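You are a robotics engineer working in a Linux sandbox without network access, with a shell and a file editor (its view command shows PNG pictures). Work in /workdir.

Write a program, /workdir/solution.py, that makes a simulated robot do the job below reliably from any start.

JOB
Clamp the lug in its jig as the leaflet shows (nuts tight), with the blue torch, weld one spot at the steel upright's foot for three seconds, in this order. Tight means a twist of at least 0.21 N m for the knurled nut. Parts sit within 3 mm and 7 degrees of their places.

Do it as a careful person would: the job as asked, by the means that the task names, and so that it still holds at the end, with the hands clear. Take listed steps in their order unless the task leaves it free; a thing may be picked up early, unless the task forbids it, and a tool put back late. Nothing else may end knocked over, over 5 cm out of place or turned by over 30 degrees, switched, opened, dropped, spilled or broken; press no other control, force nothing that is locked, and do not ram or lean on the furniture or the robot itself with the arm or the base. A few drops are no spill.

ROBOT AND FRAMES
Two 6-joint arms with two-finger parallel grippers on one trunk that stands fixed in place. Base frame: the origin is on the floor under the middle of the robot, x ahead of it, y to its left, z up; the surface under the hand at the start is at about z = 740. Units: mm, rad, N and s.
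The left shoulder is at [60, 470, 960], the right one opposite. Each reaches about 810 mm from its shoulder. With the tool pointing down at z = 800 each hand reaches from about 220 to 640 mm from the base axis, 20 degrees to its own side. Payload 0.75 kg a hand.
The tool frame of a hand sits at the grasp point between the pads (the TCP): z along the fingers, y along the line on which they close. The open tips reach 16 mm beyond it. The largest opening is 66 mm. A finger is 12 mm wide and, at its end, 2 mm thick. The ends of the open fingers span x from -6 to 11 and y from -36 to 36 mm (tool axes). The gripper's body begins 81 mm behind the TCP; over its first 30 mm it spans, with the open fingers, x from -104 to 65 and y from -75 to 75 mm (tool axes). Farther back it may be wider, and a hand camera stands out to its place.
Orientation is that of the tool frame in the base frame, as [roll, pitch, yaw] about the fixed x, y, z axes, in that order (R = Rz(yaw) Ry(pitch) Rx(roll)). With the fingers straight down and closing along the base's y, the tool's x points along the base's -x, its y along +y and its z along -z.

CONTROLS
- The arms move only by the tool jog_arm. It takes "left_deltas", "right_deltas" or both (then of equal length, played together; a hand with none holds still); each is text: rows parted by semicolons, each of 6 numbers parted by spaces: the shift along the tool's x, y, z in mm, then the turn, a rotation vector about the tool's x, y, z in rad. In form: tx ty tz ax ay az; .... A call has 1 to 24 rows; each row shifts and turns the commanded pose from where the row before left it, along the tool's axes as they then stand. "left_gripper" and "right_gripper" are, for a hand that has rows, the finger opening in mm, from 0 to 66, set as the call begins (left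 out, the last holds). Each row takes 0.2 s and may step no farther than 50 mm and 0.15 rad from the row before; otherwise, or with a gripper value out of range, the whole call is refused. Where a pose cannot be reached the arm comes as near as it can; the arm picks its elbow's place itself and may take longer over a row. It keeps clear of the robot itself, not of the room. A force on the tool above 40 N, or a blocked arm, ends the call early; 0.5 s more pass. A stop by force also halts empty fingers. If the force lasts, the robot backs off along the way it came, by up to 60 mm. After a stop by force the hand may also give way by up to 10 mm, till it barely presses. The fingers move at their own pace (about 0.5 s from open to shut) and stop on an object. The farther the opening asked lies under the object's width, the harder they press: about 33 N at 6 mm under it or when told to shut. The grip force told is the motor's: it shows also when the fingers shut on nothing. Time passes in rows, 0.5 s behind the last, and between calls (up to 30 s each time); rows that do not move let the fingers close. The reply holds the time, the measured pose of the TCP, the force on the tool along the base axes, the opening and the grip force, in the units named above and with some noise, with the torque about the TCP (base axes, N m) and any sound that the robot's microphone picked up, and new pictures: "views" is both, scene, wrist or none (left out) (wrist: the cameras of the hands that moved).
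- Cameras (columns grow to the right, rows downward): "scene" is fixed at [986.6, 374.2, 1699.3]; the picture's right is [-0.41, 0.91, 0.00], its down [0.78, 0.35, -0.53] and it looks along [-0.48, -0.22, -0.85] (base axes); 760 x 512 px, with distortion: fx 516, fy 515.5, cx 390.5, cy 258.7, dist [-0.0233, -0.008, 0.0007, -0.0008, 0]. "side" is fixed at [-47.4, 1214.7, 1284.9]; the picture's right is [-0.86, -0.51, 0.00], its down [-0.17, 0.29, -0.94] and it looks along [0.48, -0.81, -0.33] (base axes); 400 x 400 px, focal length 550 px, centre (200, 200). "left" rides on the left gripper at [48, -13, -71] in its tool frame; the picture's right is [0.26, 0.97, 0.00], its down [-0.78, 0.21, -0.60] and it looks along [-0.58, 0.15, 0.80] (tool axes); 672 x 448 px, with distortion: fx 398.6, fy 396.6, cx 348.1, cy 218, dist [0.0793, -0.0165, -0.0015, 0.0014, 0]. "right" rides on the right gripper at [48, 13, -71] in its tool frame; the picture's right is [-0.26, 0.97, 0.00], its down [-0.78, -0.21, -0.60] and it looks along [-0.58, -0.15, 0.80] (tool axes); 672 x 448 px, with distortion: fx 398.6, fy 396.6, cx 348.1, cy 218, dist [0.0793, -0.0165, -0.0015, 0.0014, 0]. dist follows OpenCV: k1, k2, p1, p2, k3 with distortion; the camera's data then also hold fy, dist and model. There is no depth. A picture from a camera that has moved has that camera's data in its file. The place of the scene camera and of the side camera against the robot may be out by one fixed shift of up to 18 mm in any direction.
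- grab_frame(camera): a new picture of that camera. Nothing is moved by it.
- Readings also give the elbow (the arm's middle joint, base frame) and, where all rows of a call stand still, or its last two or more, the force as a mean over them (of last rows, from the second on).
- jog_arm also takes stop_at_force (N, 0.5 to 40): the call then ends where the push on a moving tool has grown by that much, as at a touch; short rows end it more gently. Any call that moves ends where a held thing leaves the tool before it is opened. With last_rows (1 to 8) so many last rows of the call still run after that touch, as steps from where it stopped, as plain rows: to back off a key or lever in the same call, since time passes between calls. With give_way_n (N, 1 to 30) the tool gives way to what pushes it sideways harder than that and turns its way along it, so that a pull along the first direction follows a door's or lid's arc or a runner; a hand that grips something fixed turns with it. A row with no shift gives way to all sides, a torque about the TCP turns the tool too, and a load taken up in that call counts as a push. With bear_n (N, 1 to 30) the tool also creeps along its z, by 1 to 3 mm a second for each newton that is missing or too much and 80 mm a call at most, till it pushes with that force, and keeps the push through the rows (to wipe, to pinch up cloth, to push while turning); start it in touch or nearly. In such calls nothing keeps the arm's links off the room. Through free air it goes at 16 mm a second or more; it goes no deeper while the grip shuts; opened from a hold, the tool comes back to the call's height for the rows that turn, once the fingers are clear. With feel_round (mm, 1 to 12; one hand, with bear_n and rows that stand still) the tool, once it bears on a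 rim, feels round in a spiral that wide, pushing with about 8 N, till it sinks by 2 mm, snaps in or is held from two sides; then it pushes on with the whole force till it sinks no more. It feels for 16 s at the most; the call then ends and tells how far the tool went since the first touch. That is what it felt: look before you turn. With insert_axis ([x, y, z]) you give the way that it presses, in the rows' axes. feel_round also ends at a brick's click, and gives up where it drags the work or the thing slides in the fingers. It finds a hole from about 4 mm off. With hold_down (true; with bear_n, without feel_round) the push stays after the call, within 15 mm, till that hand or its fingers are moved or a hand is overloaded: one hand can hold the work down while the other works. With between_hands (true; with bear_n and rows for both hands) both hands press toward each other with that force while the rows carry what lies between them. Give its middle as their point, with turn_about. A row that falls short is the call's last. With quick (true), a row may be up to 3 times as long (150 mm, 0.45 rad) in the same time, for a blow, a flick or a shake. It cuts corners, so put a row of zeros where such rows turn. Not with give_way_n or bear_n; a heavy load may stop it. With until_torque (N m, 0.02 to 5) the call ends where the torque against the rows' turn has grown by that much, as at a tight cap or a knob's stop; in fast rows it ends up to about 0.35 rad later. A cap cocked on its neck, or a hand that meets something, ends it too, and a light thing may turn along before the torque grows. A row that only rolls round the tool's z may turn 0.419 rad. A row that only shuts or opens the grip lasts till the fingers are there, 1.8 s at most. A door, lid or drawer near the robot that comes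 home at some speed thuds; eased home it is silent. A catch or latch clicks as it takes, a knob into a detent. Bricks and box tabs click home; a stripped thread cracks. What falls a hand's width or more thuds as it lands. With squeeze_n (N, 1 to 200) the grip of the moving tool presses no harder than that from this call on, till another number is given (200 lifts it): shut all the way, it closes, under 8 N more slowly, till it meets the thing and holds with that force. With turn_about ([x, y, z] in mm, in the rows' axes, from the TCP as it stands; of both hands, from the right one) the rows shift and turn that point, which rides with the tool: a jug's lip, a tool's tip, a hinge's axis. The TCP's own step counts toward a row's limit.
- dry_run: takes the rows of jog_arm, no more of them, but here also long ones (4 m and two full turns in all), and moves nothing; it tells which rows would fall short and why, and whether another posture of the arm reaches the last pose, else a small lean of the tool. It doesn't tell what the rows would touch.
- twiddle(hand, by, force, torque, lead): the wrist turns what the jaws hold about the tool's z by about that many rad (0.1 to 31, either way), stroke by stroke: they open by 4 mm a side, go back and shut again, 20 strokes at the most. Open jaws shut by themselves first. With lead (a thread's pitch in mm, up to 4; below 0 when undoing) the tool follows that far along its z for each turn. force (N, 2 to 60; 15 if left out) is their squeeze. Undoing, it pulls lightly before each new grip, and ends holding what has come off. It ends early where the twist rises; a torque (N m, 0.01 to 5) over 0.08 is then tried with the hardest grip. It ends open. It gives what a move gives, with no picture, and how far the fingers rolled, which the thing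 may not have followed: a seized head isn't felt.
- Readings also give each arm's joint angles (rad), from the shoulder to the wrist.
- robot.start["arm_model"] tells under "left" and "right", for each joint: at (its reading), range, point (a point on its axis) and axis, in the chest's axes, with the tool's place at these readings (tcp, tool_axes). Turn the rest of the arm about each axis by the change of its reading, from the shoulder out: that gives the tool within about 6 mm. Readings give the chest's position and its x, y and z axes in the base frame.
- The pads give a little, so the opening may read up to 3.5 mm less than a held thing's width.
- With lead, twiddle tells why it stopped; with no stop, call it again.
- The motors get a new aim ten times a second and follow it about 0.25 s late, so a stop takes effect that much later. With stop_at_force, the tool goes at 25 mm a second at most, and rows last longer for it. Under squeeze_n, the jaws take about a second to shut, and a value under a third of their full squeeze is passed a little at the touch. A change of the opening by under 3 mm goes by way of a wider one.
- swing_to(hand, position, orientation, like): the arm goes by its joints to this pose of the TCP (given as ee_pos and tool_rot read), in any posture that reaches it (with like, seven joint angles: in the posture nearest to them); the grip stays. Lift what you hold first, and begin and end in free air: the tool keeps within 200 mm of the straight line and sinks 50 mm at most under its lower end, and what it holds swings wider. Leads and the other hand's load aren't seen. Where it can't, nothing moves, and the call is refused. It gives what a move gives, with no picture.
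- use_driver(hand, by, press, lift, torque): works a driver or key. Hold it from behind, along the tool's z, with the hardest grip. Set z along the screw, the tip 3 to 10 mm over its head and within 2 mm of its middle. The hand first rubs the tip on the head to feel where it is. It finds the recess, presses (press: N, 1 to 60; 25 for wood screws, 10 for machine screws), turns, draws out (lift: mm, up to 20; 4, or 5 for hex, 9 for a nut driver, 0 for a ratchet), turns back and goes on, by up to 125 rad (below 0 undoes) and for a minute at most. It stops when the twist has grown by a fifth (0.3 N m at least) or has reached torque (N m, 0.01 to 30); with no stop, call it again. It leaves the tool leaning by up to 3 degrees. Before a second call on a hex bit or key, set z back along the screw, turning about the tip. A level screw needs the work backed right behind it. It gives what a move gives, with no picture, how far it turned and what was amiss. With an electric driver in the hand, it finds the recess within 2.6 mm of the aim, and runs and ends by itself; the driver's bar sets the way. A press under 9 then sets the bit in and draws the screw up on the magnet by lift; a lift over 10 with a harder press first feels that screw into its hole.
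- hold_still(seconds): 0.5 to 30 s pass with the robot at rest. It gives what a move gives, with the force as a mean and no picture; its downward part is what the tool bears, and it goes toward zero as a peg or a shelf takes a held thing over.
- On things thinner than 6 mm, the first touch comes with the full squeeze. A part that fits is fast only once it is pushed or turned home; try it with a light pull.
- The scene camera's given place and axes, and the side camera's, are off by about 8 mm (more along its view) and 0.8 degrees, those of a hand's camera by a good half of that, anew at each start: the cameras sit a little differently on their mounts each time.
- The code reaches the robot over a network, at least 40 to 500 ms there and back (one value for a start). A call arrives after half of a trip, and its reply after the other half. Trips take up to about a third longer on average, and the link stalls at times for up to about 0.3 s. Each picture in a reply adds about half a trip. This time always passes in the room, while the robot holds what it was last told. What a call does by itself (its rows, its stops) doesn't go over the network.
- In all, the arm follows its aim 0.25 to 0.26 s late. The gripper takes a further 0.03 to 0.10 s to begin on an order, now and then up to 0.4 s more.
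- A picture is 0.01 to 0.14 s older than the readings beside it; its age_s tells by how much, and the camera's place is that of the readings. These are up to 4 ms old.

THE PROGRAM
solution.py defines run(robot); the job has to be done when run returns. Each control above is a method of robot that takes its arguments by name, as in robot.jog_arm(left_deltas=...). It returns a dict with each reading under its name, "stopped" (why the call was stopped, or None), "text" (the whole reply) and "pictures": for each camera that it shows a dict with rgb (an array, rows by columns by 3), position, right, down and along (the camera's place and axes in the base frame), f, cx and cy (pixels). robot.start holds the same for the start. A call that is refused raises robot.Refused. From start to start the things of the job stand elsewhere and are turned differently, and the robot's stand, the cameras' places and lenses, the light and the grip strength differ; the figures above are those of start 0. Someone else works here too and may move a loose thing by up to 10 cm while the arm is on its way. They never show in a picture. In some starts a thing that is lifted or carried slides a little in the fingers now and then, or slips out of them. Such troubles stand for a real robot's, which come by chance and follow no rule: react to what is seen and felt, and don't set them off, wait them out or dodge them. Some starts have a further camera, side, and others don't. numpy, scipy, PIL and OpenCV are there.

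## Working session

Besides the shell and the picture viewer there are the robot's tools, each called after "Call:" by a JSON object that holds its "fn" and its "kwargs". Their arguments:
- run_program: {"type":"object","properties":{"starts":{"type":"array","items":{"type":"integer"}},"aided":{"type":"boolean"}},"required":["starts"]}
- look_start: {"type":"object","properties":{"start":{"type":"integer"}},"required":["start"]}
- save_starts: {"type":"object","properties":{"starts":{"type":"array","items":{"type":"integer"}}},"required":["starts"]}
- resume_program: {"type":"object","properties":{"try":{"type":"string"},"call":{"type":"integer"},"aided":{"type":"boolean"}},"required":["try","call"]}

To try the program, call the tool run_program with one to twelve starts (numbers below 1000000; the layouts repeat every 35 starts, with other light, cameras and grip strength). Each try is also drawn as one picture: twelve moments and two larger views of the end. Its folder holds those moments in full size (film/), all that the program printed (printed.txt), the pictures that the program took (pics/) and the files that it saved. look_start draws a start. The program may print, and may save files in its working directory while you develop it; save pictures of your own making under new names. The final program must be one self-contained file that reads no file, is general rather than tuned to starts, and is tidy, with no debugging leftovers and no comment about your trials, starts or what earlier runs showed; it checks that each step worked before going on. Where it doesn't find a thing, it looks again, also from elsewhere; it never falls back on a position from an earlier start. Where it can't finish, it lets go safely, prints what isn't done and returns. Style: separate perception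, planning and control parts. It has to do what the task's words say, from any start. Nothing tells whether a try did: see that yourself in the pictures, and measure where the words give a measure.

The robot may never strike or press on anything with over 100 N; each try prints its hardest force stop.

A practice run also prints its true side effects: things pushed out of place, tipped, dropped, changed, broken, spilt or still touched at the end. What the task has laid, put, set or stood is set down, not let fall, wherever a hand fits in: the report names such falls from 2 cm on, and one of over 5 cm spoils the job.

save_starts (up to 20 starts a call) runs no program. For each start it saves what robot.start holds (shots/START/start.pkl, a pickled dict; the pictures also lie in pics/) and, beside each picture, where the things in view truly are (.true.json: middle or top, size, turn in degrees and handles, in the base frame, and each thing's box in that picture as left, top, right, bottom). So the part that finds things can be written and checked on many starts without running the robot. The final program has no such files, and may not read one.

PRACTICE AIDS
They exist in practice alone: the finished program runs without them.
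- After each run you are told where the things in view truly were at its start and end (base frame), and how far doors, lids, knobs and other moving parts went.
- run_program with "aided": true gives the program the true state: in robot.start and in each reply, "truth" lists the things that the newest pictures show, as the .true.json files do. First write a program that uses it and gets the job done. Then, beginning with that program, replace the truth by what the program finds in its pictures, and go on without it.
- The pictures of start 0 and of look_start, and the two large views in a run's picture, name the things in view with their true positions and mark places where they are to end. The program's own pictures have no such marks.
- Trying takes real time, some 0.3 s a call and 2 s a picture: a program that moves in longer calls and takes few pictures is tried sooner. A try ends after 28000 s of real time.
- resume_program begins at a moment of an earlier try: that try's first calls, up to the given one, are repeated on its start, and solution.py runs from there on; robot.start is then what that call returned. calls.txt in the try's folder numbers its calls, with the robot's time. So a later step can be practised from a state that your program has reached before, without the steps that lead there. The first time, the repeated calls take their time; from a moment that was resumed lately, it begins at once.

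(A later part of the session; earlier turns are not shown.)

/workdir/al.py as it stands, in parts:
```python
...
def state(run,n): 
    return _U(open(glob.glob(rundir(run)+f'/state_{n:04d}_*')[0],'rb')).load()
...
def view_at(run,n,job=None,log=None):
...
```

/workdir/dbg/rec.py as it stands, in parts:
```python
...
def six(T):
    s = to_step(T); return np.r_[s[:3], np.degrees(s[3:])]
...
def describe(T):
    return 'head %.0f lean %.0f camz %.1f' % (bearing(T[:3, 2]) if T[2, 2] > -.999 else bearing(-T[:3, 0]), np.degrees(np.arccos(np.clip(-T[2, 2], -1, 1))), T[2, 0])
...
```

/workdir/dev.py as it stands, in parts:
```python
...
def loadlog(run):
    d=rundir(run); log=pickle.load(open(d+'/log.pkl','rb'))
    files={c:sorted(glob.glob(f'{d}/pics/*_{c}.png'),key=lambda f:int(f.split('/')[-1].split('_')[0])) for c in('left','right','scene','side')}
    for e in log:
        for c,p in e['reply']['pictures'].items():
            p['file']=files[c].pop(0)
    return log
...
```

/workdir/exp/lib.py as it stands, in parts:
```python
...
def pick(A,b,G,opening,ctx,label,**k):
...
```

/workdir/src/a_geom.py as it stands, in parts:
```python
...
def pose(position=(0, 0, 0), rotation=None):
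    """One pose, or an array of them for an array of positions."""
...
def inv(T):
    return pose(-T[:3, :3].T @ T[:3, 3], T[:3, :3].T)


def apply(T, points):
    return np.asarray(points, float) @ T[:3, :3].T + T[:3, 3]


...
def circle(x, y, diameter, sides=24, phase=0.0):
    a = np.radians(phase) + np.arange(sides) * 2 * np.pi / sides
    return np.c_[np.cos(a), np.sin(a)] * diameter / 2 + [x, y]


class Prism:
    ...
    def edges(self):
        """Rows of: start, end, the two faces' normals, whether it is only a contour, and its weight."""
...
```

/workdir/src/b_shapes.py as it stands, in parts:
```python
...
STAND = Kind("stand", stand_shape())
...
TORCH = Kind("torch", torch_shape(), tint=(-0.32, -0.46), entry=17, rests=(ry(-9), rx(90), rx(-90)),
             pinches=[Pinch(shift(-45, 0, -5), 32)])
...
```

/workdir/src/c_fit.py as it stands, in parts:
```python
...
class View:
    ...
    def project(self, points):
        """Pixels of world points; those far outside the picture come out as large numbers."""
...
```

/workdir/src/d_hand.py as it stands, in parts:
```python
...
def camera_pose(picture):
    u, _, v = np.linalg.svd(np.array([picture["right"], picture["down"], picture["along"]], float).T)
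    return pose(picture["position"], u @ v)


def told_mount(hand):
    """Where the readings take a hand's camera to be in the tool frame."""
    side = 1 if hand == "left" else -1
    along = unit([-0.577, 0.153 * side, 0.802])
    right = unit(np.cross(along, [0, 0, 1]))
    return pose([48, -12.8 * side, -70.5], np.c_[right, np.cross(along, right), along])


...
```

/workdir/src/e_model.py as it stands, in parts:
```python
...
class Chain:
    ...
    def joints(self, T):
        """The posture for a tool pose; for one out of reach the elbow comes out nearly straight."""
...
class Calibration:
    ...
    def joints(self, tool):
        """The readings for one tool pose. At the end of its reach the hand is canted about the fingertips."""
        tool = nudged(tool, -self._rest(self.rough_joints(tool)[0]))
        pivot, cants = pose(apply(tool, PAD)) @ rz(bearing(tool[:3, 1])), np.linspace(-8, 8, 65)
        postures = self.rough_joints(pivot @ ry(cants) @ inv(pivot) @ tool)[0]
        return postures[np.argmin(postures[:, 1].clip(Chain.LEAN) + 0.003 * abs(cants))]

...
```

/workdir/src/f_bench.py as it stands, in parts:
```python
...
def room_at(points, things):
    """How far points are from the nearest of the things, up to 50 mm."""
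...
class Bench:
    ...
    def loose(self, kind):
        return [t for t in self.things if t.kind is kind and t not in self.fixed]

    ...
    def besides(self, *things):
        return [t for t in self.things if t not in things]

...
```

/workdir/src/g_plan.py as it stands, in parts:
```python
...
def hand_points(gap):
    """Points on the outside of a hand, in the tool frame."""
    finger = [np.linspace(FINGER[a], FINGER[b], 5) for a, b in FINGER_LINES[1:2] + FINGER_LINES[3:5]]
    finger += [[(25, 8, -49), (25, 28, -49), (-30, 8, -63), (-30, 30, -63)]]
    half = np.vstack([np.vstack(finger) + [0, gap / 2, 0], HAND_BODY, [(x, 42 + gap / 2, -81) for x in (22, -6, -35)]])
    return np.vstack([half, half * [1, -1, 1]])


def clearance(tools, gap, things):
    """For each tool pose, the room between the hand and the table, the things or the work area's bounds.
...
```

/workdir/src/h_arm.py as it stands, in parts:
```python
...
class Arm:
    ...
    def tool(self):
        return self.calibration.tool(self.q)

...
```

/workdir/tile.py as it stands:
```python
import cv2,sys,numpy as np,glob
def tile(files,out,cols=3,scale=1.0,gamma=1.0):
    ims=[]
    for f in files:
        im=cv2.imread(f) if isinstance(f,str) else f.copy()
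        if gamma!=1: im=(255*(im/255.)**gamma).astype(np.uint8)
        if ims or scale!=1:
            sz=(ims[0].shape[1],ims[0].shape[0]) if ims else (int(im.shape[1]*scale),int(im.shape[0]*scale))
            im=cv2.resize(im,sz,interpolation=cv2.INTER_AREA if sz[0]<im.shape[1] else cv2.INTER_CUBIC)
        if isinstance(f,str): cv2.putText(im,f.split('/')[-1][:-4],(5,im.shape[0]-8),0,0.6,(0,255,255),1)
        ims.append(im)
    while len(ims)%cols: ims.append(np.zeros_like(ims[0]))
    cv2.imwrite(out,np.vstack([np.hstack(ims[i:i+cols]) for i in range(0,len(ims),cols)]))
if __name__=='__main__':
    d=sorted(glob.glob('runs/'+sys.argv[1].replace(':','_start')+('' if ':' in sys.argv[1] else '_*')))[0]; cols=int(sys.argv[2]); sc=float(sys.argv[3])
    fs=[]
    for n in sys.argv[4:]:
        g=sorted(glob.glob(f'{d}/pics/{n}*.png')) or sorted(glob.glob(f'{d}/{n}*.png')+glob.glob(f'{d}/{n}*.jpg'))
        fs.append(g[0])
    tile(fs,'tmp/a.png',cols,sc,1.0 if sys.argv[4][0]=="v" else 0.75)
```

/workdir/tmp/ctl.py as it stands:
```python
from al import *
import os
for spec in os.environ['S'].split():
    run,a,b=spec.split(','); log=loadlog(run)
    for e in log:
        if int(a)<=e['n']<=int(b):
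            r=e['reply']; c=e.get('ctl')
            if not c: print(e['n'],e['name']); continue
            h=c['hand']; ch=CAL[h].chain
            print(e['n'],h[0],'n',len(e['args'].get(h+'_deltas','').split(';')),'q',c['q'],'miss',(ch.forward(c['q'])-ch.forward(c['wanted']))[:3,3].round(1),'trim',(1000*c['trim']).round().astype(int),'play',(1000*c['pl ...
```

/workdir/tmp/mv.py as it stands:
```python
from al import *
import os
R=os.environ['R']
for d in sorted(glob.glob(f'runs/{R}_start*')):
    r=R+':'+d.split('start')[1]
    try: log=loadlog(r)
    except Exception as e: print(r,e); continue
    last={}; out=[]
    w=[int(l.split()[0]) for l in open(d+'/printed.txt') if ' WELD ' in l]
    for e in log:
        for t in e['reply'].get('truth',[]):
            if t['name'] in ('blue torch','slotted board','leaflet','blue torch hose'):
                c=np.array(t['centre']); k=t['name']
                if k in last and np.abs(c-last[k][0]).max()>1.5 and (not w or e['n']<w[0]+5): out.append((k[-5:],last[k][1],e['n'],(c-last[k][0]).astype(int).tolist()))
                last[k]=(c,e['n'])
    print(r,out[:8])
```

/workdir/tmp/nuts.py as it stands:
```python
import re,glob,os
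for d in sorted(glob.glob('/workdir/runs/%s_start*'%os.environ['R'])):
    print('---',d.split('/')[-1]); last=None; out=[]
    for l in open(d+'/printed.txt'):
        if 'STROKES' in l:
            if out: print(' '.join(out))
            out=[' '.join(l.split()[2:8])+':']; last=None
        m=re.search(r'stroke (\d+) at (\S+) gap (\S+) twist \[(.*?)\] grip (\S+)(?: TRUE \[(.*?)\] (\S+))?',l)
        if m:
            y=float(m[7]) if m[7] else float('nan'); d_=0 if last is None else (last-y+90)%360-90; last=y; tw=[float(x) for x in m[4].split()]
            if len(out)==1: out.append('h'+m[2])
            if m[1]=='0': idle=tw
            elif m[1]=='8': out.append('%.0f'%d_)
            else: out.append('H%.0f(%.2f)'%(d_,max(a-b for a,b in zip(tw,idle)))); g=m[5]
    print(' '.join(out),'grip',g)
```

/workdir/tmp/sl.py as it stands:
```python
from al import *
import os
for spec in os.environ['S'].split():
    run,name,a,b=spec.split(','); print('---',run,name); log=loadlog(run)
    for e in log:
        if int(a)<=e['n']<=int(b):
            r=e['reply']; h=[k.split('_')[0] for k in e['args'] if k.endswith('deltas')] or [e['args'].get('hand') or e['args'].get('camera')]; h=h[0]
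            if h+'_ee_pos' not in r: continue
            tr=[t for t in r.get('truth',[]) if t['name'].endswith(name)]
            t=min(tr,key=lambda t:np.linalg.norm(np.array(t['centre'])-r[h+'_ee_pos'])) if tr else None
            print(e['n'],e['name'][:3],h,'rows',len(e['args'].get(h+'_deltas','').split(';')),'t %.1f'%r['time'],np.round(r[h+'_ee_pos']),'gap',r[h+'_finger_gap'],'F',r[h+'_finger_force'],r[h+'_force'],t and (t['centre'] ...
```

```bash
cd /workdir; W=170 ./pr 035:1134 283 318 | grep -v watch; W=170 ./pr 035:1134 560 600; S="035:1134,570,581" python3 - < tmp/ctl.py
```

```text
283 nut [72.66 -0.74 46.89 -1.92 -0.3 -179.88] slip [-0. -0.01 0.01 0.08 0.11 0.05] TRUE [73. 0. 55.] 28.0 0
283 SINK [-1.04 -0.74 6.89 -0.19 1.22 0.11] pressed 0.2 4 q1 1.314
286 nut [72.64 -0.72 46.9 1.9 0.2 179.94] slip [0.04 0.01 -0.01 0.13 0.07 -0.02] TRUE [73. 0. 55.] 28.0 0
286 SINK [-1.06 -0.72 6.9 -0.13 1.21 -0.05] pressed 0.2 5 q1 1.315
289 nut [72.64 -0.7 46.88 -1.94 -0.19 -179.84] slip [0.06 0.03 -0.07 0.24 0.39 -0.17] TRUE [73. 0. 55.] 29.0 0
289 SINK [-1.06 -0.7 6.88 -0.12 1.24 0.15] pressed 2.6 5 q1 1.319
292 nut [72.69 -0.77 46.84 -2.04 -0.2 -179.92] slip [0.12 -0.04 -0.14 0.33 0.46 -0.25] TRUE [73. 0. 55.] 29.0 0
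292 SINK [-1.01 -0.77 6.84 -0.13 1.3 0.07] pressed 4.9 5 q1 1.323
295 nut [72.62 -0.82 46.88 -1.89 -0.34 -179.96] slip [0.25 -0.03 -0.54 0.32 0.37 -0.33] TRUE [73. 0. 55.] 30.0 0
295 SINK [-1.08 -0.82 6.88 -0.21 1.21 0.03] pressed 7.3 5 q1 1.324
297 started 60 28.4 [-6.6 3.8 1.7] [0.04 0.15 0.11]
301 nut [73.96 -2.05 45.5 1.21 -1.7 179.99] slip [0. 0. 0. 0. 0. 0.] TRUE [73. 0. 55.] -23.0 0
301 SET nut False 0.76 134 [0.26 -2.05 5.5 1.08 0.77 -0.]
301 TROUBLE the nut does not rest on its seat
== checkpoint trouble call 301 t=735
316 choose nut [73.36 -0.52 45.03 -0.67 0.5 -13.37] [0.74 100, 0.87 82, 0.79 117] [6.7 6.9 6.8 6.8 6.9 6.9 6.9 6.9 6.8 3. 3.] TRUE [73. 0. 55.] -23.0 0
316 hover 0.1
== checkpoint recovered call 316 t=771
== checkpoint on_stud call 316 t=771
316 STROKES left 8 head -18 lean 45 camz -0.7 head -60 lean 45 camz -0.7
565 stroke 200 at 0.00 gap 28.4 twist [0.27 0.14 0.09 0.27] grip 32.7 TRUE [73. 0. 49.] -39.0 0
== checkpoint step3 call 570 t=1245
570 MOVE nut right final 2.5 pinch 0 head -117 lean 28 camz 0.5 -> head 75 lean 28 camz 0.5
573 locate nut [-92.06 -294.52 -3.9 -0.13 0.04 17.82] moved [-0.72 -0.47 -3.54 -0.12 -0.01 0.] 0.72 113 0.72 113 TRUE [-92. -292. 9.] 162.0 0
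575 locate nut [-91.75 -294.14 -1.92 -0.11 0.08 17.82] moved [0.31 0.38 1.98 0.02 0.04 -0.] 0.63 169 0.63 169 TRUE [-92. -292. 9.] 162.0 0
580 gripped 0.0 [2.5 2.78 15.33 -1.15 1.15 -0.69]
580 TROUBLE the fingers missed the nut
== checkpoint trouble call 580 t=1260
593 choose nut [-91.89 -299.84 0.25 -1.19 1.02 25.5] [0.85 104, 0.79 102, 0.69 122] [0.6 6.8 6.7 6.7 6.6 6.8 6.7 6.8 6.7 6.7 6.5] TRUE [-92. -297. 9.] 166.0 0
593 hover 0.0
== checkpoint recovered call 593 t=1284
593 MOVE nut right final 2.7 pinch 0 head -110 lean 30 camz 0.5 -> head 75 lean 28 camz 0.5
596 locate nut [-92.29 -299.87 -4.33 -1.08 0.94 25.51] moved [-0.39 -0.03 -4.57 0.12 -0.05 0.01] 0.75 114 0.75 114 TRUE [-92. -297. 9.] 166.0 0
598 locate nut [-92.04 -299.8 -2.52 -1.23 0.9 25.5] moved [0.25 0.07 1.81 -0.13 -0.07 -0.01] 0.67 168 0.67 168 TRUE [-92. -297. 9.] 166.0 0
570 swing_to
571 l n 21 q [ 0.   -0.12  2.    0.    1.26 -0.46] miss [1.7 0.5 0.6] trim [0 0 0 0 0 0] play [4 3 2] F [3.7, -1.0, 0.8]
572 r n 15 q [ 0.65  1.04  0.83 -0.29  1.66 -0.46] miss [-0.7  1.3 -0.7] trim [0 0 0 0 0 0] play [4 3 2] F [-0.5, -1.6, 1.7]
573 grab_frame
574 r n 7 q [ 0.63  1.08  0.98 -0.3   1.47 -0.42] miss [ 1.4  0.4 -1.5] trim [-2 -1  1  0 -2  2] play [4 3 2] F [1.0, 0.8, 1.9]
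575 grab_frame
576 r n 4 q [ 0.63  1.09  1.02 -0.3   1.43 -0.42] miss [ 0.   0.6 -2.1] trim [-1 -4  3 -1 -3  2] play [4 3 2] F [6.5, 4.3, -3.0]
577 r n 6 q [ 0.63  1.08  1.04 -0.3   1.41 -0.41] miss [1.3 0.9 1.2] trim [-2 -6  4  0 -4  1] play [4 5 3] F [5.3, 3.9, -2.4]
578 r n 3 q [ 0.63  1.08  1.04 -0.3   1.41 -0.41] miss [ 0.9 -0.   0.9] trim [-2 -5  4  1 -1 -1] play [4 4 3] F [-1.4, -0.7, 4.5]
579 r n 6 q [ 0.63  1.07  1.06 -0.31  1.38 -0.4 ] miss [ 5.4  6.  10.4] trim [-2 -4  4  2  2 -3] play [4 5 2] F [1.0, 3.1, 14.7]
580 jog_arm
581 swing_to
```

```bash
cd /workdir; W=170 ./pr 035:1132 96 112; W=170 ./pr 035:1122 712 722 | grep -v watch;  W=170 ./pr 035:1152 805 815| grep -v watch; R=035 python3 - < tmp/nuts.py; R=035 python3 - < tmp/mv.py
```

```text
96 MOVE clamp left final 6.7 pinch 2 head -154 lean 49 camz -0.8 -> head 0 lean 49 camz -0.8
98 locate clamp [-133.71 120.89 0.47 0.04 -0.12 -153.49] moved [-0.45 -0.84 0.23 -0.07 -0.04 0.25] 0.83 93 0.83 93 TRUE [-134. 122. 6.] -154.0 0
98 choose clamp [-133.78 120.83 0.44 0.09 -0.22 -153.49] [0.82 93] [4. 2.3] TRUE [-134. 122. 6.] -154.0 0
100 locate clamp [-127.42 126.19 1.52 0.1 -0.37 -157.85] moved [6.36 5.36 1.08 -0.1 -0.03 -4.36] 0.11 162 0.11 162 TRUE [-152. 184. 6.] -139.0 0
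100 choose clamp [-126.53 126.71 2.01 0.16 -0.52 -157.58] [0.12 163] [-3.6 -3.7] TRUE [-152. 184. 6.] -139.0 0
100 TROUBLE the clamp has moved
== checkpoint trouble call 100 t=265
718 STOP right stopped in row 2 (right hand): the held thing left the tool; the commanded pose is now the measured one []
719 stroke 8 at 0.32 gap 0.0 twist [-0.05] grip 7.2 TRUE [-73. 0. 49.] 126.0 0
805 stroke 8 at 0.00 gap 28.5 twist [0.17] grip 5.4 TRUE [-73. 0. 49.] -39.0 0
811 STOP left stopped in row 12 (left hand): the held thing left the tool; the commanded pose is now the measured one []
812 stroke 8 at 0.00 gap 29.1 twist [-0.04] grip 5.1 TRUE [-73. 0. 49.] -90.0 0
--- 035_start1122
right 25 head 114 lean 10: h5.59 0 143 123 119 118 95 107 131 122 121 118 142 130 142 99 3 H11(0.35) H3(0.41) H2(0.39) H0(0.39)
right 26 head 132 lean 0: h6.57 0 151 151 150 149 150 156 144 150 150 150 141 7 2 1 1 1 H0(0.39) H2(0.29) H0(0.30) H1(0.25) grip 22.9
--- 035_start1125
right 15 head 84 lean 35: h6.06 0 77 174 2 85 84 161 1 85 164 0 84 87 171 0 82 168 3 89 175 1 85 63 2 1 1 0 1 H11(0.28) H4(0.31) H4(0.37) H0(0.42)
right 26 head 126 lean 0: h4.84 0 150 150 150 150 150 150 150 156 144 150 150 10 1 H15(0.51) H1(0.49) H0(0.41) H1(0.57) grip 33.0
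--- 035_start1132
left 10 head -12 lean 45: h6.60 0 50 60 59 119 0 58 46 49 116 1 62 57 58 95 0 59 61 59 117 0 47 46 60 117 2 61 60 58 112 1 43 56 46 2 2 1 0 0 1 0 0 1 0 0 0 H14(0.52) H0(0.39) H1(0.40) H0(0.42)
left 23 head 18 lean 10: h6.76 0 264 0 129 130 131 241 0 240 0 263 0 128 262 0 56 4 4 1 0 H0(0.38) H3(0.35) H1(0.33) H0(0.35) grip 33.0
--- 035_start1134
left 8 head -18 lean 45: h6.62 0 41 39 31 30 62 1 27 29 30 31 30 30 30 30 60 0 30 29 31 29 31 29 30 31 60 0 29 31 29 31 30 30 29 60 0 30 31 30 30 30 29 30 30 60 0 31 30 29 31 29 30 30 60 0 31 29 30 31 29 H10(0.30) H5(0.19) H1(0.26) H0(0.26)
left 24 head 24 lean 20: h6.23 0 -85 0 269 0 -87 -1 131 -90 0 -90 0 -90 1 80 2 1 1 H4(0.32) H6(0.31) H0(0.26) H1(0.24) grip 33.0
--- 035_start1135
right 20 head 102 lean 28: h6.26 0 111 216 1 228 0 109 237 1 227 1 104 237 1 233 1 114 26 3 1 0 H12(0.34) H4(0.40) H1(0.38) H2(0.45)
left 25 head -42 lean 0: h5.47 0 144 132 150 150 144 126 145 125 149 144 135 102 5 0 H3(0.38) H3(0.32) H2(0.41) H3(0.41) grip 33.0
--- 035_start1136
right 23 head 108 lean 10: h6.22 0 251 0 120 241 0 239 0 120 240 0 240 0 241 0 119 26 2 H5(0.25) H6(0.35) H7(0.34) H1(0.42)
right 26 head 126 lean 0: h4.63 0 150 150 149 151 149 146 133 150 150 156 144 18 H10(0.48) H5(0.40) H0(0.43) H1(0.42) grip 33.6
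--- 035_start1138
right 15 head 84 lean 35: h6.54 0 88 175 0 86 81 165 0 90 167 0 73 175 0 75 81 178 1
right 15 head 84 lean 35: h0.67 0
right 15 head 84 lean 35: h0.11 0
right 15 head 84 lean 35: h0.00 0
right 15 head 84 lean 35: h0.00 0 grip 33.6
--- 035_start1139
right 14 head 72 lean 41: h6.85 0 77 150 0 75 75 150 0 75 75 150 1 75 75 149 2 83 67 148 0 61 73 136 0 75 56 1 1 0 1 1 0 1 H12(0.41) H2(0.25) H0(0.30) H1(0.44)
right 26 head 120 lean 0: h4.80 0 151 150 150 150 150 156 144 150 150 150 138 8 4 H1(0.31) H4(0.29) H1(0.23) H1(0.28) grip 28.8
--- 035_start1140
left 20 head 12 lean 35: h6.43 0 115 220 0 240 0 120 240 1 238 0 230 0 102 239 0 99 3 1 1 1 0 H6(0.24) H8(0.24) H2(0.38) H1(0.19) H0(0.34)
left 25 head -42 lean 0: h5.10 0 144 143 133 144 126 145 134 141 144 143 133 128 7 1 H7(0.42) H4(0.41) H1(0.34) H0(0.25) grip 32.9
--- 035_start1141
left 20 head 12 lean 35: h6.50 0 114 219 0 235 0 109 226 0 239 1 119 240 2 238 2 107 0 2 1 1 0 H15(0.45) H1(0.42) H1(0.46) H0(0.43)
left 25 head -42 lean 0: h5.15 0 145 144 139 142 145 137 138 145 143 143 139 88 2 1 H14(0.40) H4(0.49) H1(0.49) H1(0.42) grip 32.4
--- 035_start1150
right 14 head 78 lean 35: h6.46 0 72 80 148 0 63 78 145 0 75 77 73 79 70 150 0 78 72 150 0 73 77 150 0 75 59 1 1 0 1 1 0 H10(0.39) H4(0.44) H1(0.45) H0(0.43)
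right 26 head 126 lean 0: h4.97 0 149 150 150 150 150 151 149 149 151 149 125 11 1 H11(0.50) H1(0.41) H1(0.45) H0(0.48) grip 32.5
--- 035_start1152
left 8 head -18 lean 45: h6.59 0 43 30 30 30 30 30 60 0 30 29 31 30 30 30 30 30 60 0 30 30 31 30 29 30 30 60 0 31 29 30 30 30 29 31 30 60 -1 31 29 32 29 30 29 30 31 60 0 30 31 29 30 30 30 30 60 0 30 30 H18(0.10) H28(0.14) H22(0.26) H8(0.33) H5(0.38) H0(0.39)
left 23 head 18 lean 20: h5.99 0 248 0 117 240 0 240 1 125 234 0 241 0 239 0 121 51 0 H0(0.35) H0(0.27) H1(0.36) H0(0.28) grip 32.2
035:1122 [('board', 808, 809, [-2, 1, 0])]
035:1125 []
035:1132 []
035:1134 []
035:1135 [('board', 731, 732, [-2, 0, 0])]
035:1136 []
035:1138 []
035:1139 []
035:1140 []
035:1141 []
035:1150 []
035:1152 []
```

```bash
cd /workdir; S="035:1134,nut,571,583 035:1134,nut,596,606" python3 - < tmp/sl.py; python3 tile.py 035:1134 2 1 v0573a_nut v0575a_nut v0596a_nut v0598a_nut
```

```text
--- 035:1134 nut
571 jog left rows 21 t 1088.3 [311. 470. 973.] gap 66.0 F 0.1 [3.7, -1.0, 0.8] ([618.0, 20.0, 789.0], -39.0, 0) 
572 jog right rows 15 t 1092.0 [ 474. -226.  849.] gap 66.0 F 0.0 [-0.5, -1.6, 1.7] ([453.0, -272.0, 749.0], 162.0, 0) 
574 jog right rows 7 t 1094.5 [ 467. -242.  784.] gap 66.0 F 0.0 [1.0, 0.8, 1.9] ([453.0, -272.0, 749.0], 162.0, 0) 
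576 jog right rows 4 t 1096.5 [ 464. -247.  774.] gap 43.0 F 0.0 [6.5, 4.3, -3.0] ([453.0, -272.0, 749.0], 162.0, 0) 
577 jog right rows 6 t 1098.3 [ 464. -249.  772.] gap 43.0 F 0.0 [5.3, 3.9, -2.4] ([453.0, -272.0, 749.0], 162.0, 0) 
578 jog right rows 3 t 1099.5 [ 463. -250.  771.] gap 43.0 F 0.1 [-1.4, -0.7, 4.5] ([453.0, -272.0, 749.0], 162.0, 0) 
579 jog right rows 6 t 1101.4 [ 465. -249.  770.] gap 43.0 F 0.1 [1.0, 3.1, 14.7] ([453.0, -272.0, 749.0], 162.0, 0) 
580 jog right rows 2 t 1102.6 [ 465. -249.  769.] gap 0.0 F 24.1 [2.3, 3.4, 14.4] ([453.0, -277.0, 749.0], 166.0, 0) 
581 swi left rows 1 t 1103.5 [311. 471. 974.] gap 66.0 F 0.1 [-2.2, 1.5, -0.9] ([618.0, 20.0, 789.0], -39.0, 0) 
582 swi right rows 1 t 1104.4 [ 465. -248.  770.] gap 0.0 F 24.6 [-4.8, -2.2, -0.1] ([453.0, -277.0, 749.0], 166.0, 0) 
583 jog right rows 2 t 1105.7 [ 466. -248.  771.] gap 13.9 F 0.0 [-2.8, -2.0, 0.5] ([453.0, -277.0, 749.0], 166.0, 0) 
--- 035:1134 nut
597 jog right rows 7 t 1147.3 [ 464. -244.  786.] gap 65.6 F 0.0 [0.4, 0.5, 2.4] ([453.0, -277.0, 749.0], 166.0, 0) 
599 jog right rows 5 t 1149.5 [ 462. -251.  775.] gap 43.5 F 0.0 [1.4, 0.5, 1.6] ([453.0, -277.0, 749.0], 166.0, 0) 
600 jog right rows 7 t 1151.5 [ 459. -253.  769.] gap 43.5 F 0.0 [0.0, 1.4, 2.1] ([453.0, -277.0, 749.0], 166.0, 0) 
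601 jog right rows 3 t 1152.7 [ 461. -253.  770.] gap 43.5 F 0.0 [0.0, -0.5, -3.2] ([453.0, -277.0, 749.0], 166.0, 0) 
602 jog right rows 6 t 1154.6 [ 458. -259.  760.] gap 43.5 F 0.0 [-0.3, -0.2, 2.8] ([453.0, -277.0, 749.0], 166.0, 0) 
603 jog right rows 6 t 1156.4 [ 458. -260.  758.] gap 43.5 F 0.0 [-0.1, 1.9, 3.9] ([453.0, -277.0, 749.0], 166.0, 0) 
604 jog right rows 3 t 1157.7 [ 460. -259.  758.] gap 43.5 F 0.1 [-5.0, -3.9, 2.5] ([453.0, -277.0, 749.0], 166.0, 0) 
605 jog right rows 4 t 1159.2 [ 460. -259.  758.] gap 43.5 F 0.0 [1.2, 3.6, 5.0] ([453.0, -277.0, 749.0], 166.0, 0) 
606 jog right rows 4 t 1160.6 [ 460. -259.  758.] gap 43.5 F 0.0 [1.6, 3.6, 7.6] ([453.0, -277.0, 749.0], 166.0, 0) 
```

View /workdir/tmp/a.png

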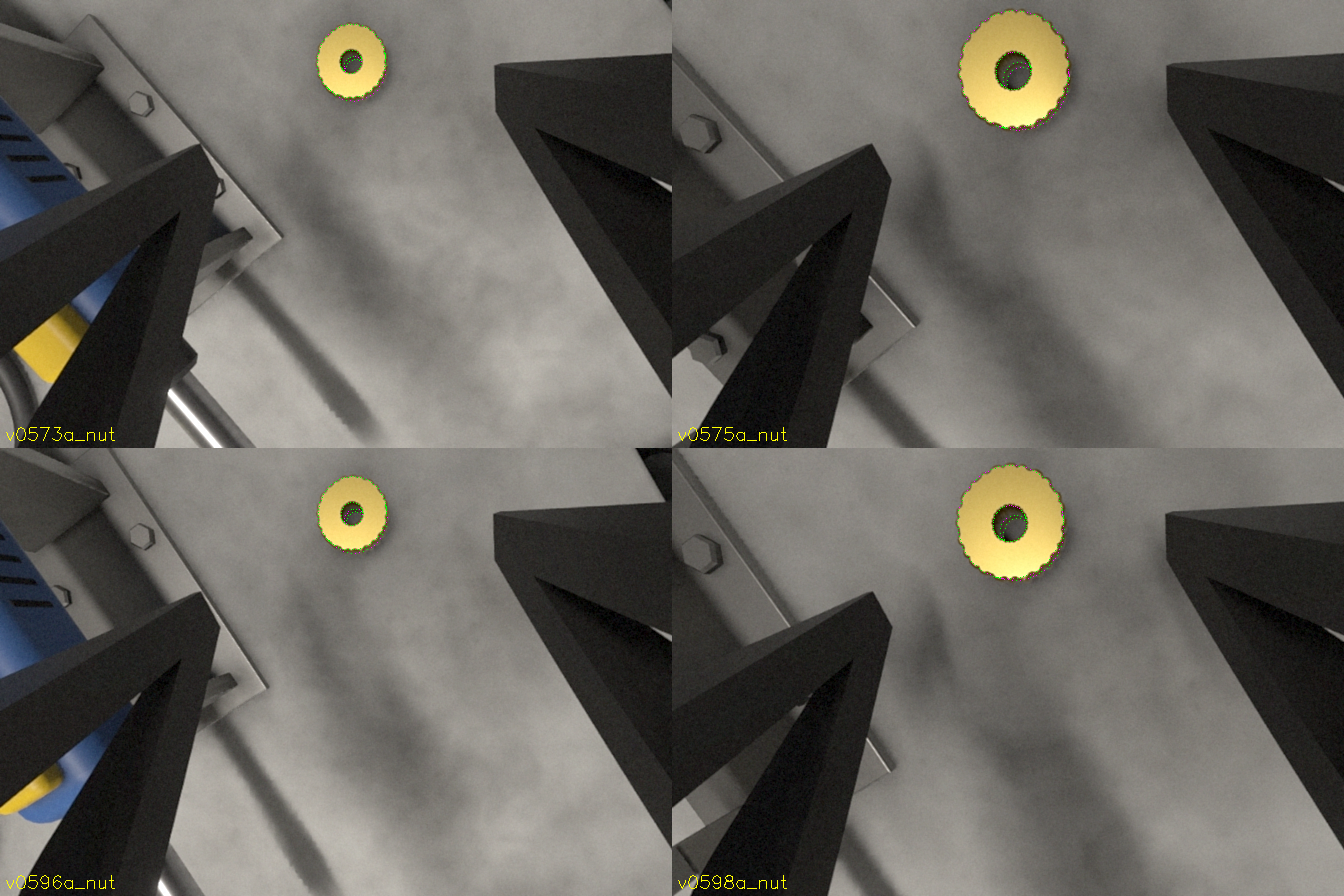

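```bash
cd /workdir; cat > tmp/x.py <<'E'
from al import *
job=state('035:1134',580); a=job.arms[1]; log=loadlog('035:1134')
torch=job.bench.loose(TORCH)[0]; print('torch',six(torch.place))
for n in (578,579,606):
    q=[e for e in log if e['n']==n][0]['ctl']['q']; T=a.calibration.tool(q)
    print(n,T[:3,3],describe(T),clearance(T,43,job.bench.besides(job.at_work)))
    loc=hand_points(43); r=room_at(apply(T,loc),job.bench.besides(job.at_work)); 
    for k in np.argsort(r)[:4]: print('  ',loc[k],r[k].round(1),apply(T,loc[k]))
    for t in job.bench.loose(TORCH)+job.bench.loose(STAND):
        P=apply(inv(T)@t.place,t.shape.edges[:,:3]); 
        if n==579: print(t.kind.name); print(P[np.argsort(-apply(t.place,t.shape.edges[:,:3])[:,2])[:40:3]].round())
E
python3 - < tmp/x.py; sed -n 1,75p src/b_shapes.py
```

```text
torch [  21.07 -280.86   77.58   -0.24   -0.26   90.08]
578 [ -83.15 -279.26   34.43] head -117 lean 28 camz 0.5 3.787273504051279
   [-35.  -63.5 -81. ] 9.9 [   4.51 -247.15   90.13]
   [-30.  -51.5 -63. ] 13.9 [ -11.96 -253.07   76.47]
   [-105.  -22.  -96.] 18.1 [  -0.59 -166.94   70.41]
   [-35. -52. -81.] 18.7 [  -5.7  -241.86   90.05]
579 [ -81.43 -278.95   32.28] head -115 lean 27 camz 0.5 3.3920513218679647
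   [-35.  -63.5 -81. ] 9.5 [   4.95 -247.01   90.05]
   [-30.  -51.5 -63. ] 13.8 [ -11.21 -252.89   76.  ]
   [-105.  -22.  -96.] 17.8 [   0.12 -166.71   70.69]
   [-35. -52. -81.] 18.2 [  -5.27 -241.75   89.78]
torch
[[ -28.  -92.  -88.]
 [   7.  -95.  -70.]
 [  68. -149.  -30.]
 [  74. -136.  -28.]
 [  65. -153.  -30.]
 [  75. -130.  -24.]
 [ -28.  -77.  -76.]
 [  69. -153.  -25.]
 [  63. -156.  -28.]
 [  68. -154.  -25.]
 [ -45.  -76.  -84.]
 [  68. -154.  -24.]
 [ -47.  -78.  -84.]
 [ -31.  -81.  -76.]]
stand
[[ -44. -111.  -71.]
 [  37. -159.  -28.]
 [ -42. -108.  -70.]
 [  39. -155.  -28.]
 [ -22.  -65.  -61.]
 [  59. -112.  -18.]
 [ -20.  -61.  -60.]
 [  61. -108.  -17.]
 [ -48. -106.  -57.]
 [  33. -153.  -14.]
 [ -46. -102.  -56.]
 [  35. -149.  -14.]
 [ -31.  -70.  -49.]
 [  50. -118.   -7.]]
606 [ -86.63 -289.71   19.98] head -109 lean 29 camz 0.5 4.480892104913687
   [ -6.  -63.5 -81. ] 10.2 [ -12.12 -268.53   88.01]
   [-35.  -63.5 -81. ] 14.1 [  -3.56 -244.74   73.79]
   [-30.  -51.5 -63. ] 18.7 [ -19.21 -253.17   60.48]
   [-35. -52. -81.] 24.9 [ -14.4  -240.89   73.73]
# ======================================================================================
# The things of the job. Each frame has z up and its origin on the face that the thing rests on.
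# ======================================================================================

JIG_TOP = 20.0
PLATE_TOP = JIG_TOP + 8.0
STUD_X, STUD_TOP = 73.7, JIG_TOP + 27.5
NOZZLE = shift(84) @ ry(135) @ shift(z=71.5)  # the nozzle's mouth on the torch, with z pointing out of it
CRADLE = shift(z=76)  # the torch in its stand


def block(x, y, length, width, z0, z1, **trust):
    return Prism(rectangle(x, y, length, width), z0, z1, **trust)


def peg(x, y, diameter, flat, z0, z1):
    """A pin whose chamfer leaves a flat top."""
    return [Prism(circle(x, y, diameter), z0, z1 - 0.8, top=0, foot=0.3, sides=0.6),
            Prism(circle(x, y, flat), z1 - 0.8, z1, foot=0, sides=0)]


def jig_shape():
    prisms = [block(0, 0, 249.6, 129.6, 0, JIG_TOP - 0.9, foot=0.4)]
    for end in (-1, 1):
        prisms += peg(48 * end, -19, 7.6, 6.2, JIG_TOP, JIG_TOP + 7)
        prisms += peg(STUD_X * end, 0, 7.7, 6.4, JIG_TOP, STUD_TOP)
        prisms += peg(98 * end, 0, 5.9, 4.8, PLATE_TOP, JIG_TOP + 18.7)
        prisms += [block(98 * end, 0, 23.0, 25.2, JIG_TOP, PLATE_TOP - 0.2, foot=0.4)]
        prisms += [Prism(circle(112.3 * end, y, 10.2), JIG_TOP, JIG_TOP + 3.6, top=0.5, foot=0, sides=0)
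                   for y in (-52.4, 52.4)]
    return Shape(*prisms)


def board_shape():
    return Shape(block(0, 0, 190, 190, 0, 7.7), block(0, 45, 190, 80, 7.7, 16.2),
                 *[block(x, -50, 8, 70, 7.7, 20, top=0.5, foot=0.3) for x in (-35, 35)],
                 *[block(x, 45, 6, length, 16.2, 16.3, top=1e-6, foot=0, sides=0)
                   for x, length in ((-60, 40), (0, 16), (60, 16))])


def plate_shape():
    holes = [circle(x, -19, 8.6) for x in (-48, 48)] + [rectangle(x, 12, 6.6, 16.6) for x in (-25, 25)]
    return Shape(Prism(rectangle(0, 0, 120, 58), 0, 8, holes + [rectangle(0, -6, 40.6, 6.6)], foot=0.5))


def gusset_shape():
    outline = [(-15, 0), (-8, 0), (-8, -7.4), (8, -7.4), (8, 0), (15, 0), (15, 9.8), (-5, 36.2), (-15, 36.2)]
    return Shape(Prism(outline, -3, 3, place=rz(90) @ rx(90)))


def upright_shape():
    arc = np.radians(np.linspace(21, 159, 13))
    side = np.array([(20, -7.4), (20, 0), (35, 0), (35, 11.8)])
    outline = np.vstack([side, 21.8 * np.c_[np.cos(arc), np.sin(arc)] + [0, 42.4], side[::-1] * [-1, 1]])
    return Shape(Prism(outline, -3, 3, [circle(0, 43.2, 16.3)], rx(90)))


def torch_shape():
    """The torch's origin lies on the handle's axis under the trigger, and x points to the nozzle."""
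    def rounded(size, radius):
        return np.vstack([circle(x, y, 2 * radius, phase=180 + 90 * k)[:7]
                          for k, (x, y) in enumerate(rectangle(0, 0, size - 2 * radius, size - 2 * radius))])
    return Shape(Prism(rounded(32, 8.6), -107, 15, place=ry(90), top=0, foot=0),
                 Prism(rounded(24, 4), -112, 20, place=ry(90), top=0.3, foot=0.3, sides=0),
                 block(0, 0, 35.3, 15.6, 16, 22.4, sides=0),
                 Prism(circle(0, 0, 18), -141, -113, place=ry(90), top=0, foot=0, sides=0),
                 Prism(circle(0, 0, 21.8), 21, 37.6, place=ry(90), foot=0),
                 Prism(circle(0, 0, 11.8), 37.6, 80, place=ry(90), top=0),
                 Prism(circle(0, 0, 17.9), -44, -14, place=NOZZLE, top=0),
                 Prism(circle(0, 0, 13.9), -3, 0, place=NOZZLE, foot=0))


def stand_shape():
    side = np.array([(22, 4.7), (22, 62), (28.4, 76.4), (24.2, 76.4), (17.5, 62), (17.5, 60)])
    fork = np.vstack([side, side[::-1] * [-1, 1]])
```

```bash
cd /workdir; ls runs/035_start1134/film/; grep -n "checkpoint aimed" runs/035_start1134/printed.txt; python3 - <<'E'
import cv2,glob,numpy as np
fs=sorted(glob.glob('/workdir/runs/035_start1134/film/*'))
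ims=[cv2.imread(f) for f in fs]; print([i.shape for i in ims])
ims=[cv2.resize(i,(760,512)) for i in ims[2:8]]
cv2.imwrite('/workdir/tmp/a.png',(255*(np.vstack([np.hstack(ims[:2]),np.hstack(ims[2:4]),np.hstack(ims[4:6])])/255.)**.6).astype(np.uint8))
E
```

```text
00_0s.png
01_61s.png
02_114s.png
03_184s.png
04_295s.png
05_462s.png
06_748s.png
07_925s.png
08_1144s.png
09_1408s.png
10_1733s.png
11_2059s.png
647:== checkpoint aimed call 1033 t=2119
[(400, 640, 3), (400, 640, 3), (400, 640, 3), (400, 640, 3), (400, 640, 3), (400, 640, 3), (400, 640, 3), (400, 640, 3), (400, 640, 3), (400, 640, 3), (400, 640, 3), (400, 640, 3)]
```

View /workdir/tmp/a.png

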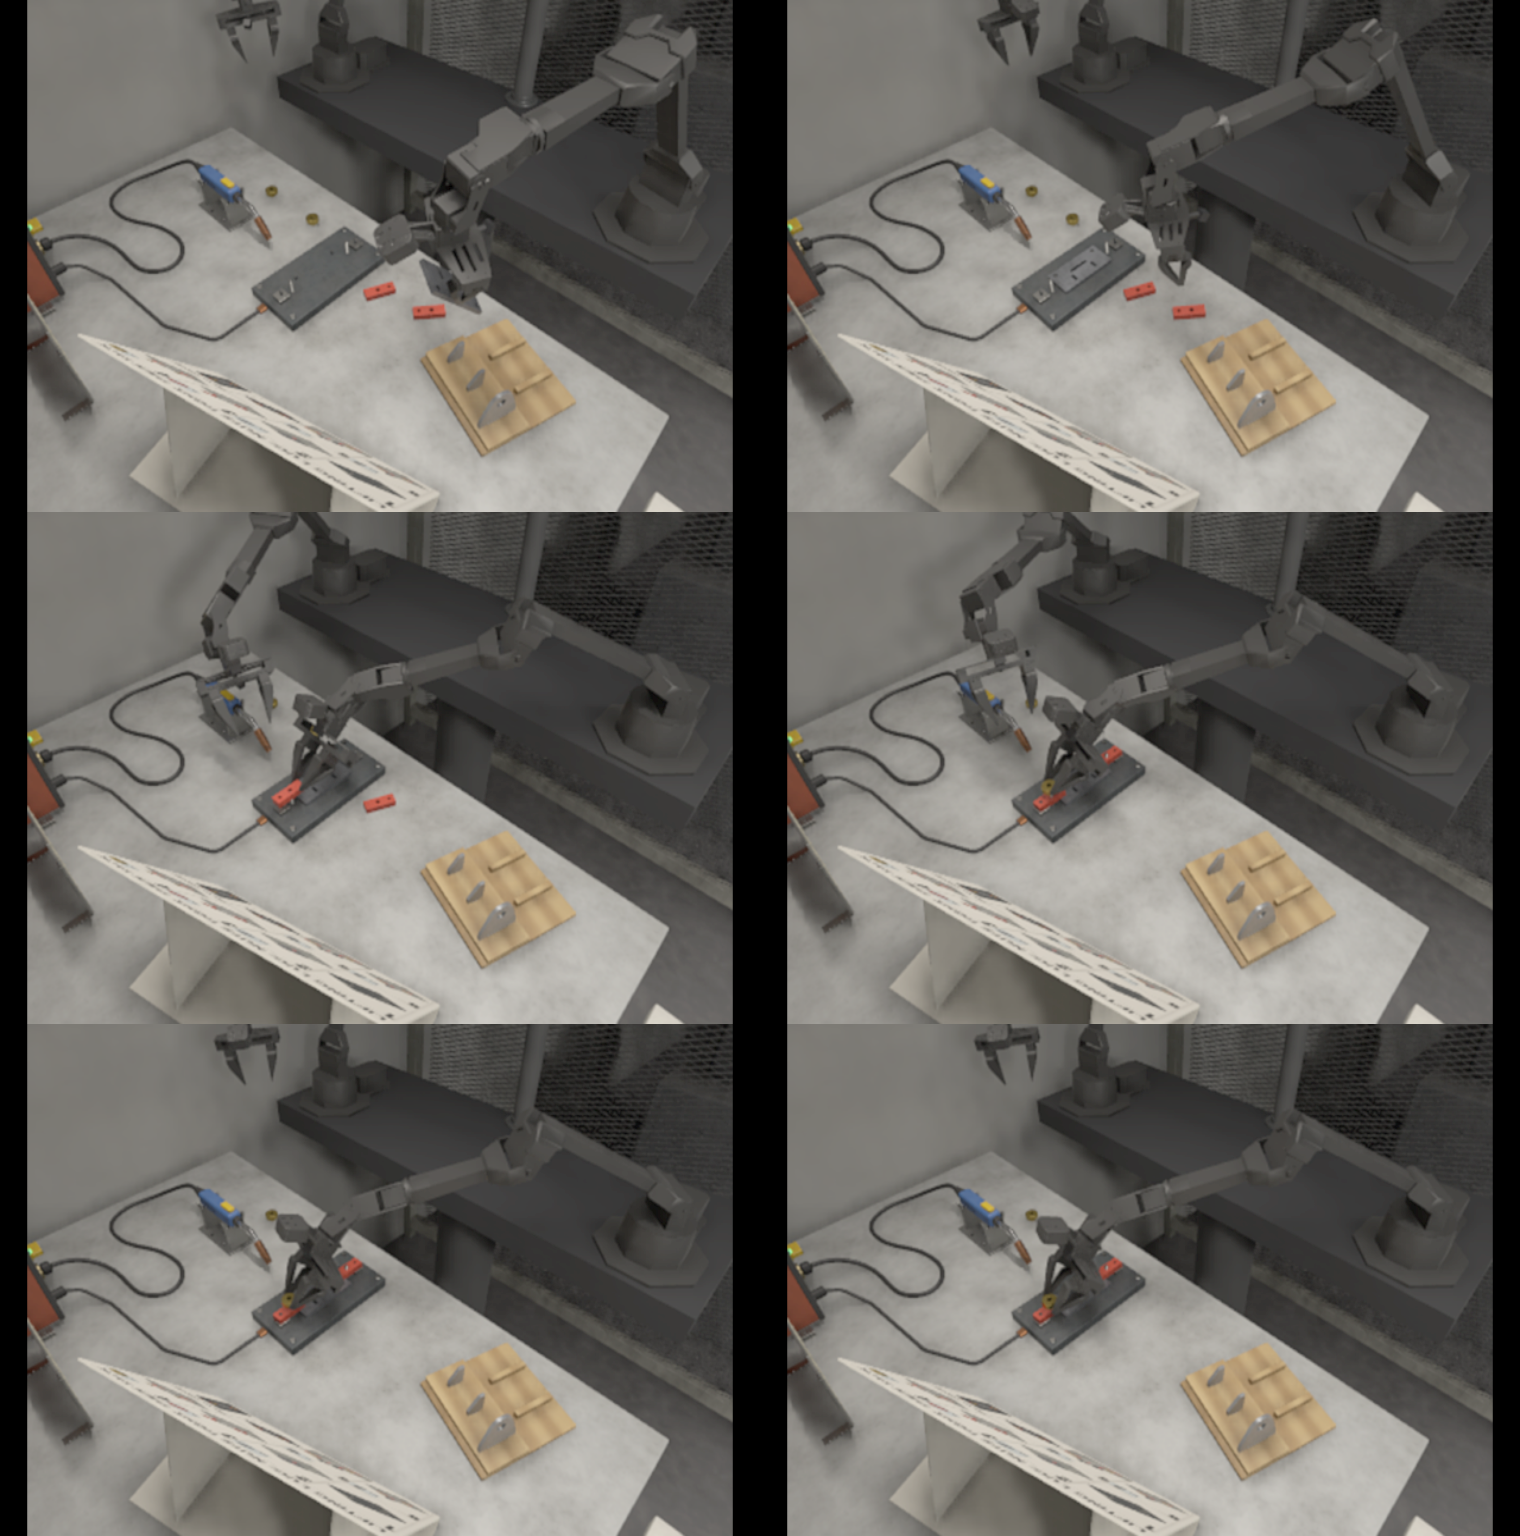

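```bash
cd /workdir; cat > tmp/x.py <<'E'
from al import *
run='035:1134'; log=loadlog(run); job=state(run,1033); ims=[]
ns=[e['n'] for e in log if e['reply']['pictures'] and 1010<e['n']<1033]
print([(e['n'],list(e['reply']['pictures'])) for e in log if e['n'] in ns])
cand=[]
for e in log:
    if e['n'] and e['reply']['pictures']:
        (h,p),=e['reply']['pictures'].items(); o='left' if h=='right' else 'right'
        r=[x['reply'] for x in log if x['n']<=e['n'] and o+'_ee_pos' in x['reply']][-1]
        a=job.arms[o=='right']; T=a.calibration.tool(a.chain.joints(pose(r[o+'_ee_pos'],Rotation.from_euler('xyz',r[o+'_tool_rot']).as_matrix())))
        b=job.arms[h=='right']; C=b.calibration.tool(b.chain.joints(camera_pose(p)@inv(told_mount(h))))@b.mount
        c=apply(inv(C)@T,np.array([0,0,-90.])); 
        if c[2]>0 and abs(c[0]/c[2])<.55 and -.45<c[1]/c[2]<.1 and r[o+'_finger_gap']<35: cand.append((e['n'],T,r[o+'_finger_gap'],c,apply(inv(T),C[:3,3])))
last=-99; pick=[]
for c in cand:
    if c[0]>last+40: pick.append(c); last=c[0]; print(c[0],c[2],c[3],c[4])
for n,T,gap,_,_ in pick[:4]:
    v=view_at(run,n,job,log); im=(255*(v.rgb[:,:,::-1]/255.)**.5).astype(np.uint8).copy()
    for q in v.project(apply(T,hand_points(gap))): cv2.circle(im,(int(q[0]),int(q[1])),2,(0,255,0),-1)
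    for q in v.project(apply(T,np.array([(x,y,-81.) for x in(22,-35) for y in(-75,75)]))): cv2.circle(im,(int(q[0]),int(q[1])),2,(0,0,255),-1)
    ims.append(im)
while len(ims)<4: ims.append(ims[0]*0)
cv2.imwrite('tmp/a.png',np.vstack([np.hstack(ims[:2]),np.hstack(ims[2:])]))
E
python3 - < tmp/x.py
```

```text
[(1012, ['right']), (1013, ['left']), (1015, ['right']), (1016, ['left']), (1018, ['right']), (1019, ['left']), (1021, ['right']), (1022, ['left']), (1024, ['right']), (1025, ['left']), (1027, ['right']), (1028, ['left'])]
626 28.9 [-90.61  17.12 190.61] [ 113.6  -178.56  -83.01]
906 4.8 [-58.93 -99.22 224.77] [ 163.73  187.83 -131.86]
1053 31.6 [-106.21    7.81  315.79] [ 267.74 -195.74  -57.4 ]
```

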